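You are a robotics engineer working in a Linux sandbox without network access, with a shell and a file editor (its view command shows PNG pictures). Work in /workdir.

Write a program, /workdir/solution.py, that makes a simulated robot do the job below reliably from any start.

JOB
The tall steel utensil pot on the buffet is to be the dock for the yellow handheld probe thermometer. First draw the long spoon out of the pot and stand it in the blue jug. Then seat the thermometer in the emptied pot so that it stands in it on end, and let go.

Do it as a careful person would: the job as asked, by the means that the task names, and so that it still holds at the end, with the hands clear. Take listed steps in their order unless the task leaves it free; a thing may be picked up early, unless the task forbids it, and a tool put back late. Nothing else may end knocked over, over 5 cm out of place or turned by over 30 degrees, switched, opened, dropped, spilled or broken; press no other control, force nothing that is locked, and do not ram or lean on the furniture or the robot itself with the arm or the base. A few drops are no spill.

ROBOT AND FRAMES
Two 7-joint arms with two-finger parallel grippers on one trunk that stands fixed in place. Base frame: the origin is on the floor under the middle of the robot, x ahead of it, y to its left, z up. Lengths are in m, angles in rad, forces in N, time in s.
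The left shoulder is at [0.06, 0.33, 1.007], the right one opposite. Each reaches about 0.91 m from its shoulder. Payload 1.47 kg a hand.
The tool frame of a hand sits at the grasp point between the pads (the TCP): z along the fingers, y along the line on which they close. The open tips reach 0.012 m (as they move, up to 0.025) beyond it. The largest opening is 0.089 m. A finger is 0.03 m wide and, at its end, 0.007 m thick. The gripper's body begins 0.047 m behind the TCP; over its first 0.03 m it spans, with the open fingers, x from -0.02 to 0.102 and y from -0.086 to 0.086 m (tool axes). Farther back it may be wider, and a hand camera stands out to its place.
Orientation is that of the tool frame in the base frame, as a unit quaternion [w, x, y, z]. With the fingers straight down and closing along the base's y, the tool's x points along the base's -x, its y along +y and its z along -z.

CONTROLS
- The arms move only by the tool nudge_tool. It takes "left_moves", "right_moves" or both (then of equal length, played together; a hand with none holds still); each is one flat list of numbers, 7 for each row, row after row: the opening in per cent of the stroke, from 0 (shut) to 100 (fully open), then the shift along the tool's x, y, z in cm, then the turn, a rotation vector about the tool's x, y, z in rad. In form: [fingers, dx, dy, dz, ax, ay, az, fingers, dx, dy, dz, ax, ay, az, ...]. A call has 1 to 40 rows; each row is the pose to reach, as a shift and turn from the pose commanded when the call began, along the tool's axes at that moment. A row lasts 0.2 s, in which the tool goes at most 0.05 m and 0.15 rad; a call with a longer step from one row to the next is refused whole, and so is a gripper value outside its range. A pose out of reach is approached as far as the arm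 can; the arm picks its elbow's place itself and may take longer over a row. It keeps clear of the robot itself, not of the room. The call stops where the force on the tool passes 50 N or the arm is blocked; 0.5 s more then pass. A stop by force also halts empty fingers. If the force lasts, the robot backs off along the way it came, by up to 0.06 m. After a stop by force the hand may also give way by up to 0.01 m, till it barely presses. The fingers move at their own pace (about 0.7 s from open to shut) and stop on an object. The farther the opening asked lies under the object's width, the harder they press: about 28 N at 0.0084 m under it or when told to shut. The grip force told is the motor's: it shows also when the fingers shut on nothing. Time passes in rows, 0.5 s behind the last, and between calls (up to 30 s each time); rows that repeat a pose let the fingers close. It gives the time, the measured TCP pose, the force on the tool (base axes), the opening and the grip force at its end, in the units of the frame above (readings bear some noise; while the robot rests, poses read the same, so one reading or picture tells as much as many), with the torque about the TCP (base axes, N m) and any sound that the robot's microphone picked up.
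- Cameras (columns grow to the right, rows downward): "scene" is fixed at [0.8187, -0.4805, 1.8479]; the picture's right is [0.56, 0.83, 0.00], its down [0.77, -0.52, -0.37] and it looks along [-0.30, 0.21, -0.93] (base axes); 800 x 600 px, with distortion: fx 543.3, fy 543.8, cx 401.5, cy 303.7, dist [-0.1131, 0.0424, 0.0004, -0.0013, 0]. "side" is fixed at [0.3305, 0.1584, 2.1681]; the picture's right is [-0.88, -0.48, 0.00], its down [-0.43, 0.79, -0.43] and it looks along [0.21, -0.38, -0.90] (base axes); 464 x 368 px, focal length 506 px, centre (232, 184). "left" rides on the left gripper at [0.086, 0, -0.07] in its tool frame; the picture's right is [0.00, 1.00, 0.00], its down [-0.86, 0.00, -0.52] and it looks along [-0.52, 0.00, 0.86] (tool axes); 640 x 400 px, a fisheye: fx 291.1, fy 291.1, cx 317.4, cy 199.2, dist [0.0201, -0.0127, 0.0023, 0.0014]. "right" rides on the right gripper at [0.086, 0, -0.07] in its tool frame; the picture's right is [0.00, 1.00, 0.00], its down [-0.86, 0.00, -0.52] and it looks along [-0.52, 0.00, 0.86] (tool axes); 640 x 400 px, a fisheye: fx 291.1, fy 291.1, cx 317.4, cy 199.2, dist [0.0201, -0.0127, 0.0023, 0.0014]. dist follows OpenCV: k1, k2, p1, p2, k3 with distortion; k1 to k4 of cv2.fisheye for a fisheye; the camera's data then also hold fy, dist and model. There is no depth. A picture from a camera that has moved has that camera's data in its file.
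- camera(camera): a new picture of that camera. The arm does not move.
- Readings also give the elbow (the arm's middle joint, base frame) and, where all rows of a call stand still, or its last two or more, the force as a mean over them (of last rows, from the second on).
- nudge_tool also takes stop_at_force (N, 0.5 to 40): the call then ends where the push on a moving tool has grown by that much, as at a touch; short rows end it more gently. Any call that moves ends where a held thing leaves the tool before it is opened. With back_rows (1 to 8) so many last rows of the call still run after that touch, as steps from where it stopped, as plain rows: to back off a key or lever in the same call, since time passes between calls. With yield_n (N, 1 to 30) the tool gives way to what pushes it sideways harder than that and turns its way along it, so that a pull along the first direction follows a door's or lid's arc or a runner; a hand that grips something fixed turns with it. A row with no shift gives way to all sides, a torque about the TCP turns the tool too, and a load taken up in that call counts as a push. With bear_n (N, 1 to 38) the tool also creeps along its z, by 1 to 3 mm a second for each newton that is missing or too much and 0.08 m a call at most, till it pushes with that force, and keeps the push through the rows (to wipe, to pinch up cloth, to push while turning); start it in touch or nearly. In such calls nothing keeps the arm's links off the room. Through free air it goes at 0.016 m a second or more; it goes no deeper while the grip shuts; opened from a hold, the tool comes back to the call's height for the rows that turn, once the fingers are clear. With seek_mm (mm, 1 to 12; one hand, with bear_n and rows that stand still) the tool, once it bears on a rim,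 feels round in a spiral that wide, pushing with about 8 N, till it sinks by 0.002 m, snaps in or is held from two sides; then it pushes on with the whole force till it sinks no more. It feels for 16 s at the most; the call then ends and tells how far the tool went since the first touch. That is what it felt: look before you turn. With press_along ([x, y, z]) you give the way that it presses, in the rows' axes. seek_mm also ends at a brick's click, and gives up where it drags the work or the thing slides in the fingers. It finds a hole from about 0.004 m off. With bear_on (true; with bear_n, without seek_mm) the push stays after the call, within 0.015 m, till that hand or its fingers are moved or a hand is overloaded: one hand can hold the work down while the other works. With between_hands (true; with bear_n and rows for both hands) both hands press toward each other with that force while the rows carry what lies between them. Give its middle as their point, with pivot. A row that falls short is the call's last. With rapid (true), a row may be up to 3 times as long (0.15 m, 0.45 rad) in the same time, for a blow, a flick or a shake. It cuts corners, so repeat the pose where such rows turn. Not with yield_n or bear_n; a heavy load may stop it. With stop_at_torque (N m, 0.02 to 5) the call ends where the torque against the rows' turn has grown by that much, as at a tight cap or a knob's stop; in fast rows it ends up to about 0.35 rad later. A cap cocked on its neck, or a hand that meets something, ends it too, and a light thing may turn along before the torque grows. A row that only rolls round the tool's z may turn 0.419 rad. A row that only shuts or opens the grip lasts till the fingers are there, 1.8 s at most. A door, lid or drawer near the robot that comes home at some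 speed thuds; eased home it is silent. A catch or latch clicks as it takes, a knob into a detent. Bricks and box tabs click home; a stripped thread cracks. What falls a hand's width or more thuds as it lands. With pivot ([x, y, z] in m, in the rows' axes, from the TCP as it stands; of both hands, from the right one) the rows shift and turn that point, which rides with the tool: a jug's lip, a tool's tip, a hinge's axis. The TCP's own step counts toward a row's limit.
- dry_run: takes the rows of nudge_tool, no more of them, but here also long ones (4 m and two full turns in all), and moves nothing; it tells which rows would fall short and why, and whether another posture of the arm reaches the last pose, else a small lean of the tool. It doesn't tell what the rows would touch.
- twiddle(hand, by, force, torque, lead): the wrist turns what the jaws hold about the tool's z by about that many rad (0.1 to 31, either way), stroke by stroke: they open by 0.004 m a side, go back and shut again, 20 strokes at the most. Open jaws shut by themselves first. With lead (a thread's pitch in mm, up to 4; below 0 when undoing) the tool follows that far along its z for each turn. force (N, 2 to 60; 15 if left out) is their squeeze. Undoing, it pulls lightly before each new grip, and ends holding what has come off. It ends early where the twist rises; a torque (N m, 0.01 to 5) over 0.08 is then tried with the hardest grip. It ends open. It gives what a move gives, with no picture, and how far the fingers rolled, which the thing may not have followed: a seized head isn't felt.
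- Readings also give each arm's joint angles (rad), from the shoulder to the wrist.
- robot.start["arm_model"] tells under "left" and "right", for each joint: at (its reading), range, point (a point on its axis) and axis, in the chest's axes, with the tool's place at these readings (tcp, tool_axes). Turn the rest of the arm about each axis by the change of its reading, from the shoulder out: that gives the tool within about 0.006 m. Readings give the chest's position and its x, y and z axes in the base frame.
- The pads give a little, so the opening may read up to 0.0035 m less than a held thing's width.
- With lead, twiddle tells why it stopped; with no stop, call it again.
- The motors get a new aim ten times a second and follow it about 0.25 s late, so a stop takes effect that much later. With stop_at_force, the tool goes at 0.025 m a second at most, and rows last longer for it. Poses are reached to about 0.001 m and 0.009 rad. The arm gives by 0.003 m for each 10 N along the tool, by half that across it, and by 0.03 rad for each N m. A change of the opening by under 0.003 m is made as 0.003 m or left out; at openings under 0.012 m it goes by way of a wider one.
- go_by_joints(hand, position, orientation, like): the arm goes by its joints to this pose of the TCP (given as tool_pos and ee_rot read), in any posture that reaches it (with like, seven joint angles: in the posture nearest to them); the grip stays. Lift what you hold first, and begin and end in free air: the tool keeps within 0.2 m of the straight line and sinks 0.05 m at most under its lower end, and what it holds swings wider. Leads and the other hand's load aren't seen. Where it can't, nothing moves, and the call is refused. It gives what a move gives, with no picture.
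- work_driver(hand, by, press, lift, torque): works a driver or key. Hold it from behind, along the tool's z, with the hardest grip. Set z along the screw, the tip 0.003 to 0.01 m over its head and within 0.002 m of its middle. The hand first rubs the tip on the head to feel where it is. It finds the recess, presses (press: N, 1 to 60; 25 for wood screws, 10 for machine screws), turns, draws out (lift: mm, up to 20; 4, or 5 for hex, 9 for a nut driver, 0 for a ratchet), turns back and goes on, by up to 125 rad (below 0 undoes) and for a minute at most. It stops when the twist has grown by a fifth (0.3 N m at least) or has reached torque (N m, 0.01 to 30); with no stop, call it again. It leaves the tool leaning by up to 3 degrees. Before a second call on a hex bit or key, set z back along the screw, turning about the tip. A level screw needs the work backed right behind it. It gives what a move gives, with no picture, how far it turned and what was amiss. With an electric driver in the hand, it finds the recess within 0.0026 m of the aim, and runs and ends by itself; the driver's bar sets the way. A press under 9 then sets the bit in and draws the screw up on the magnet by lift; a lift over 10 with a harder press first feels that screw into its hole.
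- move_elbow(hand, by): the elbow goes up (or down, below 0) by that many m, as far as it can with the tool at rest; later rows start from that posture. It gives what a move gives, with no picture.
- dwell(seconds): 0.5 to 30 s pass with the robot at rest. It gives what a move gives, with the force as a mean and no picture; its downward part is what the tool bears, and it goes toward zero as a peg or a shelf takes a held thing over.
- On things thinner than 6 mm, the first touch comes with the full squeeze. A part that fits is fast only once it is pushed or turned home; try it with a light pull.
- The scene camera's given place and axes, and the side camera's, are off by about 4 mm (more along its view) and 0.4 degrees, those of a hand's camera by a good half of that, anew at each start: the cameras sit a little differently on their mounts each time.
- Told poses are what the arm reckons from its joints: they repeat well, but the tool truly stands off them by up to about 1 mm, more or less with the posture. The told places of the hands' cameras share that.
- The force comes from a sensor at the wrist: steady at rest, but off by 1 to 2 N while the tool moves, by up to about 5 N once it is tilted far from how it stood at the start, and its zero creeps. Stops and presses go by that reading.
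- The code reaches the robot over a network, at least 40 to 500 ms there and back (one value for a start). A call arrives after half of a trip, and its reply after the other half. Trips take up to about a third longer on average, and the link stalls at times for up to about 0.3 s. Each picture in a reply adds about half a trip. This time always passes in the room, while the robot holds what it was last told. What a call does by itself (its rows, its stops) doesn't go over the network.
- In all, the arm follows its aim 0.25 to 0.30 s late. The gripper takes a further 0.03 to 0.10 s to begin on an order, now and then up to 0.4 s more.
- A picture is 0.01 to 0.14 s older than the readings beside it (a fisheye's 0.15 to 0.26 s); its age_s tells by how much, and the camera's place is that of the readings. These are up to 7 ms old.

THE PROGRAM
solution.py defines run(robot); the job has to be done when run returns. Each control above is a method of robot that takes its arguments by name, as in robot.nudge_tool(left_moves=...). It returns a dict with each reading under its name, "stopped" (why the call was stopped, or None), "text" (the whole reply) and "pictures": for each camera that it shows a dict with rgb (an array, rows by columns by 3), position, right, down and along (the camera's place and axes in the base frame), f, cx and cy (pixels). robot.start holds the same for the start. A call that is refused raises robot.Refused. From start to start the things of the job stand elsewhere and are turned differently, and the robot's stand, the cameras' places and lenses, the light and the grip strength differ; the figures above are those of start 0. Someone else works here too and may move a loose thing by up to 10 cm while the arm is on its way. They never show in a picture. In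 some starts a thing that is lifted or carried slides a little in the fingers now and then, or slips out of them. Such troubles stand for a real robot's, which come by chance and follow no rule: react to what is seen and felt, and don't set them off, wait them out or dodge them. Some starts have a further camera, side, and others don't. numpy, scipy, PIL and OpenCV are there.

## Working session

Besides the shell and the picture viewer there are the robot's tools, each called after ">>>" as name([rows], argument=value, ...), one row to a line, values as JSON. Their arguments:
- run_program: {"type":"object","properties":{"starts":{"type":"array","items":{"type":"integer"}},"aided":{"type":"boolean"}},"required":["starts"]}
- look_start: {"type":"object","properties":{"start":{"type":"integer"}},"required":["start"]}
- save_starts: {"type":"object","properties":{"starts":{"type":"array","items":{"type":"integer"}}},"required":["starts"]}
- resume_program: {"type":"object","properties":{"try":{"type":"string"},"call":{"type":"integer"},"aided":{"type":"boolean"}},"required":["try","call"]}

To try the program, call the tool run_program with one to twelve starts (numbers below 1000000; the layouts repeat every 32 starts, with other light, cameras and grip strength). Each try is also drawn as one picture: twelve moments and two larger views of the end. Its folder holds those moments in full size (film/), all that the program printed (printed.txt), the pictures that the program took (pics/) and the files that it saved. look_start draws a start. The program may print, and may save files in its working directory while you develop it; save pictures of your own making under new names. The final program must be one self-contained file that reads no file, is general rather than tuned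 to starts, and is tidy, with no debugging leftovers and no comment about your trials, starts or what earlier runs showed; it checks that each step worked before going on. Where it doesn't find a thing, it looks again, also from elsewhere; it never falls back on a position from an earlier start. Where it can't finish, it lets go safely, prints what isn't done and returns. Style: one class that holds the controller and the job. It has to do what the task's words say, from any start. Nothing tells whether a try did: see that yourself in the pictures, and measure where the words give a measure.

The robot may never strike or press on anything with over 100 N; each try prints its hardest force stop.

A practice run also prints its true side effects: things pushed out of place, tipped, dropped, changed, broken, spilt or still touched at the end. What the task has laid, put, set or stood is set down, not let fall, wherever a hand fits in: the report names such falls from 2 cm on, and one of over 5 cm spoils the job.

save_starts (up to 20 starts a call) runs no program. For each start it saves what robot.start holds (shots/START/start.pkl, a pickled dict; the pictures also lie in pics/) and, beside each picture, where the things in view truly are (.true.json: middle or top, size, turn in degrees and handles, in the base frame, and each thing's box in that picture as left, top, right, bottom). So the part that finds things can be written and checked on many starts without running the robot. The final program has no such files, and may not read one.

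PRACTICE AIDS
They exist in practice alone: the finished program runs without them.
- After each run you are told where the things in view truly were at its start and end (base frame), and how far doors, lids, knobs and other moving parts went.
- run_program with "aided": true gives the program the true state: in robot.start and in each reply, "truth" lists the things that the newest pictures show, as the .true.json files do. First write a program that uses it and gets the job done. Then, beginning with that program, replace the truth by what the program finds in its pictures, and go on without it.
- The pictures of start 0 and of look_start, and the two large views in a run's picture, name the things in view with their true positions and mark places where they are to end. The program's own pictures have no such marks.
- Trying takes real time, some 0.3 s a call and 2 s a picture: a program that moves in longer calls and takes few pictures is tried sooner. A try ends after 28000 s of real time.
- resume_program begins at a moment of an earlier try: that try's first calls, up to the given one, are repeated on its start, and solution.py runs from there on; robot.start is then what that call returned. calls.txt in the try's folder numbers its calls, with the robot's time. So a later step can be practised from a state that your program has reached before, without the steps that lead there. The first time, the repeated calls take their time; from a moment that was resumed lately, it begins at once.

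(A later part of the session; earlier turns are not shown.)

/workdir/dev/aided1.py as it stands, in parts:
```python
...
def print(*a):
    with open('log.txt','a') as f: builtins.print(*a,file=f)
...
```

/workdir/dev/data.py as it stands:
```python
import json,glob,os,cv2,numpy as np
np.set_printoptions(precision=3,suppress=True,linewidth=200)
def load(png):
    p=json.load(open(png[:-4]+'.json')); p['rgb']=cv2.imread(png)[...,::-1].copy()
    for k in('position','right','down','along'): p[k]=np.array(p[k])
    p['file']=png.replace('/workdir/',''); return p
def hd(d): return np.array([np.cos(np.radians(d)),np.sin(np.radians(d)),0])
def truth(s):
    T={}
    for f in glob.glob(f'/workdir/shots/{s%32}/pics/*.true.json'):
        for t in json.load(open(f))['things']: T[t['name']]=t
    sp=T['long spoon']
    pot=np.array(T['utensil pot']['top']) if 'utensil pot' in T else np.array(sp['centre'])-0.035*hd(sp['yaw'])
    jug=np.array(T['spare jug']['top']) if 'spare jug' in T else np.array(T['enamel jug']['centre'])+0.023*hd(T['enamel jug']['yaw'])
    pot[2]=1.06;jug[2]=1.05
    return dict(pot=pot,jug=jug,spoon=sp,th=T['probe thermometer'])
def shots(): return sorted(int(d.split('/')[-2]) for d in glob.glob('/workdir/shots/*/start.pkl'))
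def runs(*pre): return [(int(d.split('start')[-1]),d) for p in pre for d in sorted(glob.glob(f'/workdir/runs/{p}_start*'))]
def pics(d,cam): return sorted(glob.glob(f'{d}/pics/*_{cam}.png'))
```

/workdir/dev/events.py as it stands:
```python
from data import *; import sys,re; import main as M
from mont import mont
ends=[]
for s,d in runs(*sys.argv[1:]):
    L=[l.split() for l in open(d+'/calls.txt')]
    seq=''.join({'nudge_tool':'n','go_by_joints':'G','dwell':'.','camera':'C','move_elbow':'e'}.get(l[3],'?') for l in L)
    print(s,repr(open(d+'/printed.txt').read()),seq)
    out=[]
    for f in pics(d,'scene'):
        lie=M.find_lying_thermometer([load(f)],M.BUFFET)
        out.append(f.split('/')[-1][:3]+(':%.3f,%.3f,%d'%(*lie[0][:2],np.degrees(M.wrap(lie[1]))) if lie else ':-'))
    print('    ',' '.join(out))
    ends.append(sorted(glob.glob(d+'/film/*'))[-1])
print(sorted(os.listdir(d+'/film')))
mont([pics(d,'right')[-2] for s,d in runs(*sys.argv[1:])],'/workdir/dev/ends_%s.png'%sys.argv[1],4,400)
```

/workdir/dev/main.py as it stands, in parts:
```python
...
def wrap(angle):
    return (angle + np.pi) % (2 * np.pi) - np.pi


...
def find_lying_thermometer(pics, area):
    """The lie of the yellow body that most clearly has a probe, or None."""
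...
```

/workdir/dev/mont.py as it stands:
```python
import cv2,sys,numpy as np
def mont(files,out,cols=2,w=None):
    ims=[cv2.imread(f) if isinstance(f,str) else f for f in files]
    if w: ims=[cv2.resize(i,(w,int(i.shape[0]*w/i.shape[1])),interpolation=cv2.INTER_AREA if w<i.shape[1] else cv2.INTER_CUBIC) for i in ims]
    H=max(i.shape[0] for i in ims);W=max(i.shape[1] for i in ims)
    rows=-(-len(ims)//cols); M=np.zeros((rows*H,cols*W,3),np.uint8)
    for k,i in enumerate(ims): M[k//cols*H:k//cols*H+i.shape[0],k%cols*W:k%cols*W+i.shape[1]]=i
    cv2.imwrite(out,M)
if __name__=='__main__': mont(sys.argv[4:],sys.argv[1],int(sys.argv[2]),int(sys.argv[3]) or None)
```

```bash
cd /workdir/dev && python3 events.py 042
```

```text
153 '' nnG.CCCG.CG.CCCG.Cn.Cn.Cn.Cn.Cn.Cn.CGn.Cnnnnnn.Cnn.CnnnnnnnG.Cn.Cn.Cn.CnG.CCCG.CCCG.CG.CG.CGn.Cn.CnnnnnnnnGn.Cn.Cnnnnnn.Cn.Cn.CnnnnnnnG.Cn.Cn.Cn.CnnG
     000:0.365,-0.373,-90 007:- 016:- 091:- 096:0.365,-0.373,-90
154 '' nnG.CCCG.CG.CCCG.Cn.Cn.Cn.Cn.Cn.Cn.CGn.Cnnnnnn.Cnn.CnnnnnnnG.Cn.Cn.Cn.CnG.CCCG.CG.CG.CGn.Cn.Cnnnnnn.Cn.Cn.CnnnnnnnG.Cn.Cn.Cn.CnnG
     000:0.348,-0.256,-16 007:0.348,-0.256,-16 016:0.348,-0.256,-16 092:0.348,-0.256,-16
155 '' nnG.CCCG.CG.CCCG.Cn.Cn.Cn.Cn.Cn.Cn.CGn.Cnnnnnn.Cnn.CnnnnnnnG.Cn.Cn.Cn.CnG.CCCG.CG.CG.CGn.Cn.CnnnnnnnnGn.Cn.Cnnnnnn.Cn.Cn.CnnnnnnnG.Cn.Cn.Cn.CnnG
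     000:0.284,-0.410,-43 007:0.284,-0.409,-45 016:0.284,-0.409,-45 091:0.284,-0.409,-44
156 '' nnG.CCCG.CG.CCCG.Cn.Cn.Cn.Cn.Cn.Cn.CGn.Cnnnnnn.Cnn.CnnnnnnnG.Cn.Cn.Cn.CnG.CCCG.CG.CG.CGn.Cn.Cnnnnnn.Cn.Cn.CnnnnnnnG.Cn.Cn.Cn.CnnG
     000:0.352,-0.277,9 007:0.343,-0.279,8 016:0.344,-0.280,8 091:0.343,-0.279,8
157 '' nnG.CCCG.CG.CCCG.Cn.Cn.Cn.Cn.Cn.Cn.CGn.Cnnnnnn.Cnn.CnnnnnnnG.Cn.Cn.Cn.CnG.CCCG.CG.CG.CGn.Cn.Cnnnnnn.Cn.Cn.CnnnnnnnG.Cn.Cn.Cn.CnnG
     000:0.418,-0.396,-118 007:0.418,-0.397,-118 016:0.418,-0.396,-118 090:0.418,-0.396,-118
158 '' nnG.CCCG.CG.CCCG.Cn.Cn.Cn.Cn.Cn.Cn.CGn.Cnnnnnn.Cnn.CnnnnnnnG.Cn.Cn.Cn.CnG.CCCG.CG.CG.CGn.Cn.CnnnnnnnnGn.Cn.CnnnG.CCCG.CG.CG.CGn.Cn.CnnnnnnnnGn.Cn.Cnnnnnn.Cn.Cn.CnnnnnnnG.Cn.Cn.Cn.CnnG
     000:0.453,-0.438,170 007:0.453,-0.438,170 016:0.453,-0.438,170 091:0.453,-0.438,170 137:0.493,-0.343,105
159 '' nnG.CCCG.CG.CCCG.Cn.Cn.Cn.Cn.Cn.Cn.CGn.Cnnnnnn.Cnn.CnnnnnnnG.Cn.Cn.Cn.CnG.CCCG.CG.CG.CGn.Cn.CnnnG.CCCG.CG.CG.CGn.Cn.CnnnnnnnnG.CCCG.CG.CG.CGn.Cn.Cnnnnnn.Cn.Cn.CnnnnnnnG.Cn.Cn.Cn.CnnG
     000:0.329,-0.377,-90 007:0.328,-0.376,-90 016:0.328,-0.376,-90 091:0.328,-0.376,-90 119:0.344,-0.315,-90 152:0.404,-0.379,-52
160 '' nnG.CCCG.CG.CCCG.Cn.Cn.Cn.Cn.Cn.Cn.CGn.Cnnnnnn.Cnn.CnnnnnnnG.Cn.Cn.Cn.CnG.CCCG.CG.CG.CGn.Cn.CnnnnnnnnGn.Cn.Cnnnnnn.Cn.Cn.CnnnnnnnG.Cn.Cn.Cn.CnnG
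     000:0.465,-0.451,140 007:0.465,-0.451,140 016:0.464,-0.452,140 093:0.464,-0.452,140
163 '' nnG.CCCG.CG.CCCG.Cn.Cn.Cn.Cn.Cn.Cn.CGn.Cnnnnnn.Cnn.CnnnnnnnG.Cn.Cn.Cn.CnG.CCCG.CG.CG.CGn.Cn.Cnnnnnn.Cn.Cn.CnnnnnnnG.Cn.Cn.Cn.CnnG
     000:0.383,-0.286,-39 007:0.383,-0.286,-40 016:0.383,-0.286,-40 092:0.383,-0.286,-40
166 '' nnG.CCCG.CG.CCCG.Cn.Cn.Cn.Cn.Cn.Cn.CGn.Cnnnnnn.Cnn.CnnnnnnnG.Cn.Cn.Cn.CnG.CCCG.CG.CG.CGn.Cn.CnnnG.CCCG.CG.CG.CGn.Cn.CnnnnnnnnGn.Cn.Cnnnnnn.Cn.Cn.CnnnnnnnG.Cn.Cn.Cn.CnnG
     000:0.321,-0.498,-84 007:0.321,-0.498,-84 016:0.321,-0.498,-84 091:0.321,-0.498,-84 119:0.405,-0.544,-75
168 '' nnG.CCG.CG.CCG.Cn.Cn.Cn.Cn.Cn.Cn.CGn.Cnnnnnn.Cnn.CnnnnnnnG.Cn.Cn.Cn.CnG.CCG.CG.CG.CGn.Cn.CnnnG.CCG.CG.CG.CGn.Cn.CnnnnnnG.CCG.CG.CG.CGn.Cn.CnnnnnnnnGn.Cn.CnnnnnnnnG.CCG.CG.CG.CGn.Cn.CnnnnnnnnnnG.CCG.CG.CG.CGn.Cn.CnnnnnnnnGn.Cn.Cnnnnnn.Cn.Cn.CnnnnnnnG.Cn.Cn.Cn.CnnG
     000:0.406,-0.432,161 007:- 015:- 089:- 116:- 146:- 195:- 227:-
170 '' nnG.CCCG.CG.CCCG.Cn.Cn.Cn.Cn.Cn.Cn.CGn.Cnnnnnn.Cnn.CnnnnnnnG.Cn.Cn.Cn.CnG.CCCG.CG.CG.CGn.Cn.CnnnnnnnnGn.Cn.Cnnnnnn.Cn.Cn.CnnnnnnnG.Cn.Cn.Cn.CnnG
     000:0.449,-0.405,-172 007:0.449,-0.405,-172 016:0.449,-0.405,-172 092:0.449,-0.405,-171
['00_0s.png', '01_17s.png', '02_30s.png', '03_41s.png', '04_61s.png', '05_85s.png', '06_103s.png', '07_117s.png', '08_148s.png', '09_165s.png', '10_201s.png', '11_233s.png']
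```

View /workdir/dev/ends_042.png

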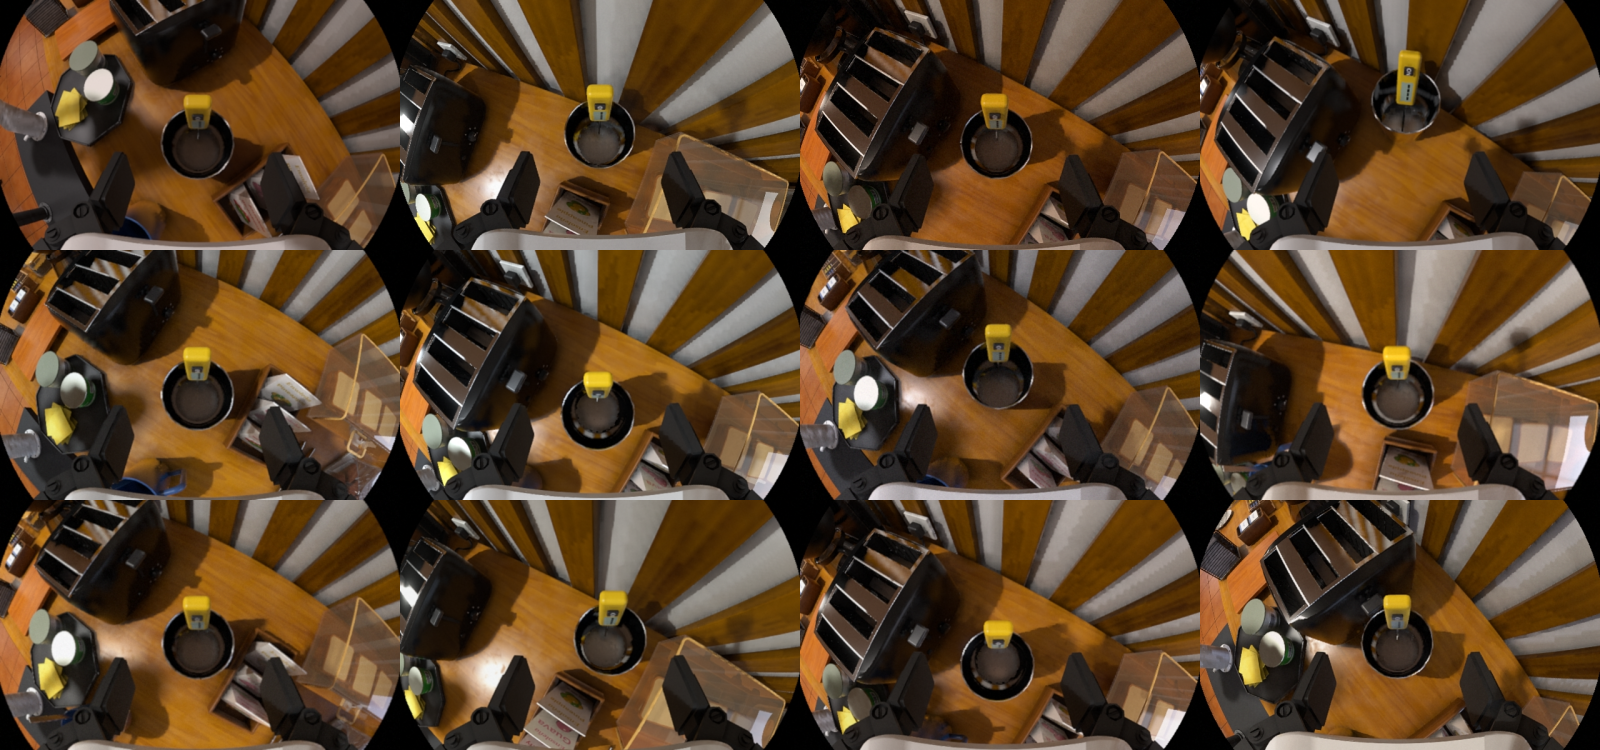

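```bash
cd /workdir && cmp solution.py dev/main.py && cmp solution.py runs/042_start170/solution.py && cmp solution.py runs/041_start141/solution.py && echo same; cd dev; python3 - <<'EOF'
from data import *; import main as M
for r in ('041_start143','042_start158','042_start168'):
    out=[]
    for f in pics('/workdir/runs/'+r,'right'):
        p=load(f)
        if abs(p['position'][2]-1.332)<0.004 or p['position'][2]<1.15:
            lie=M.find_lying_thermometer([p],M.BUFFET)
            if lie: out.append(f.split('/')[-1][:3]+':%.2f,%.2f,%d'%(*lie[0][:2],np.degrees(M.wrap(lie[1]))))
    print(r,' '.join(out))
for r in ('042_start159','042_start168'):
    L=[l.split() for l in open('/workdir/runs/'+r+'/calls.txt')]
    print(r,' '.join(('%.1f'%(float(b[1])-float(a[1])) if b[3]=='nudge_tool' else b[3][0]) for a,b in zip(L[85:200],L[86:]) if b[3]!='dwell'))
EOF
```

```text
same
041_start143 095:0.35,-0.42,102 099:0.35,-0.41,102 102:0.35,-0.42,102 107:0.35,-0.41,102 111:0.39,-0.47,100 123:0.39,-0.48,100 126:0.39,-0.48,100 130:0.39,-0.48,100 135:0.39,-0.48,100 138:0.39,-0.48,100
042_start158 095:0.46,-0.43,171 099:0.46,-0.43,171 102:0.46,-0.43,171 107:0.45,-0.43,170 111:0.45,-0.43,170 125:0.37,0.15,101 141:0.50,-0.34,105 144:0.49,-0.34,105 148:0.50,-0.34,105 156:0.49,-0.34,106 173:0.43,-0.32,120
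042_start168 092:0.41,-0.43,160 096:0.41,-0.43,161 099:0.41,-0.43,161 104:0.41,-0.43,160 108:0.43,-0.36,146 119:0.43,-0.36,146 122:0.43,-0.36,146 126:0.43,-0.36,146 134:0.43,-0.36,147 149:0.40,-0.36,128 152:0.40,-0.36,128 156:0.40,-0.36,128 160:0.40,-0.36,128 164:0.40,-0.36,128 178:0.40,-0.36,98 181:0.40,-0.36,98 198:0.39,-0.38,123 201:0.40,-0.37,124 204:0.40,-0.37,123 209:0.39,-0.37,123 212:0.23,0.16,-70 230:0.38,-0.31,136 233:0.38,-0.31,136 236:0.38,-0.31,136 240:0.38,-0.31,136 244:0.38,-0.31,137 257:0.38,-0.31,108 261:0.38,-0.31,108
042_start159 g 1.6 c 4.7 c 1.1 2.1 1.5 g c c c g c g c g c g 1.7 c 4.7 c 2.4 2.0 1.1 3.4 1.6 1.5 1.8 1.5 g c c c g c g c g c g 1.8 c 4.7 c 2.3 1.7 1.0 4.5 2.6 5.5 c 4.2 c 7.4 c 1.7 3.4 1.1 1.5 2.5 1.2 1.5 g c 2.1 c 1.9 c 1.4 c 1.1 1.3 g
042_start168 c 4.8 c 1.2 2.0 1.3 g c c g c g c g c g 1.7 c 4.8 c 2.4 1.5 3.1 1.5 2.1 1.5 g c c g c g c g c g 1.7 c 4.8 c 2.4 1.5 4.4 3.7 1.1 1.3 1.7 2.1 g 1.7 c 4.8 c 2.4 2.2 1.1 2.1 1.5 1.5 1.9 1.5 g c c g c g c g c g 1.8 c 4.7 c 2.4 1.3 1.3 1.6 1.7 1.9 1.9 1.5 1.5 1.5 g c c g c g
```

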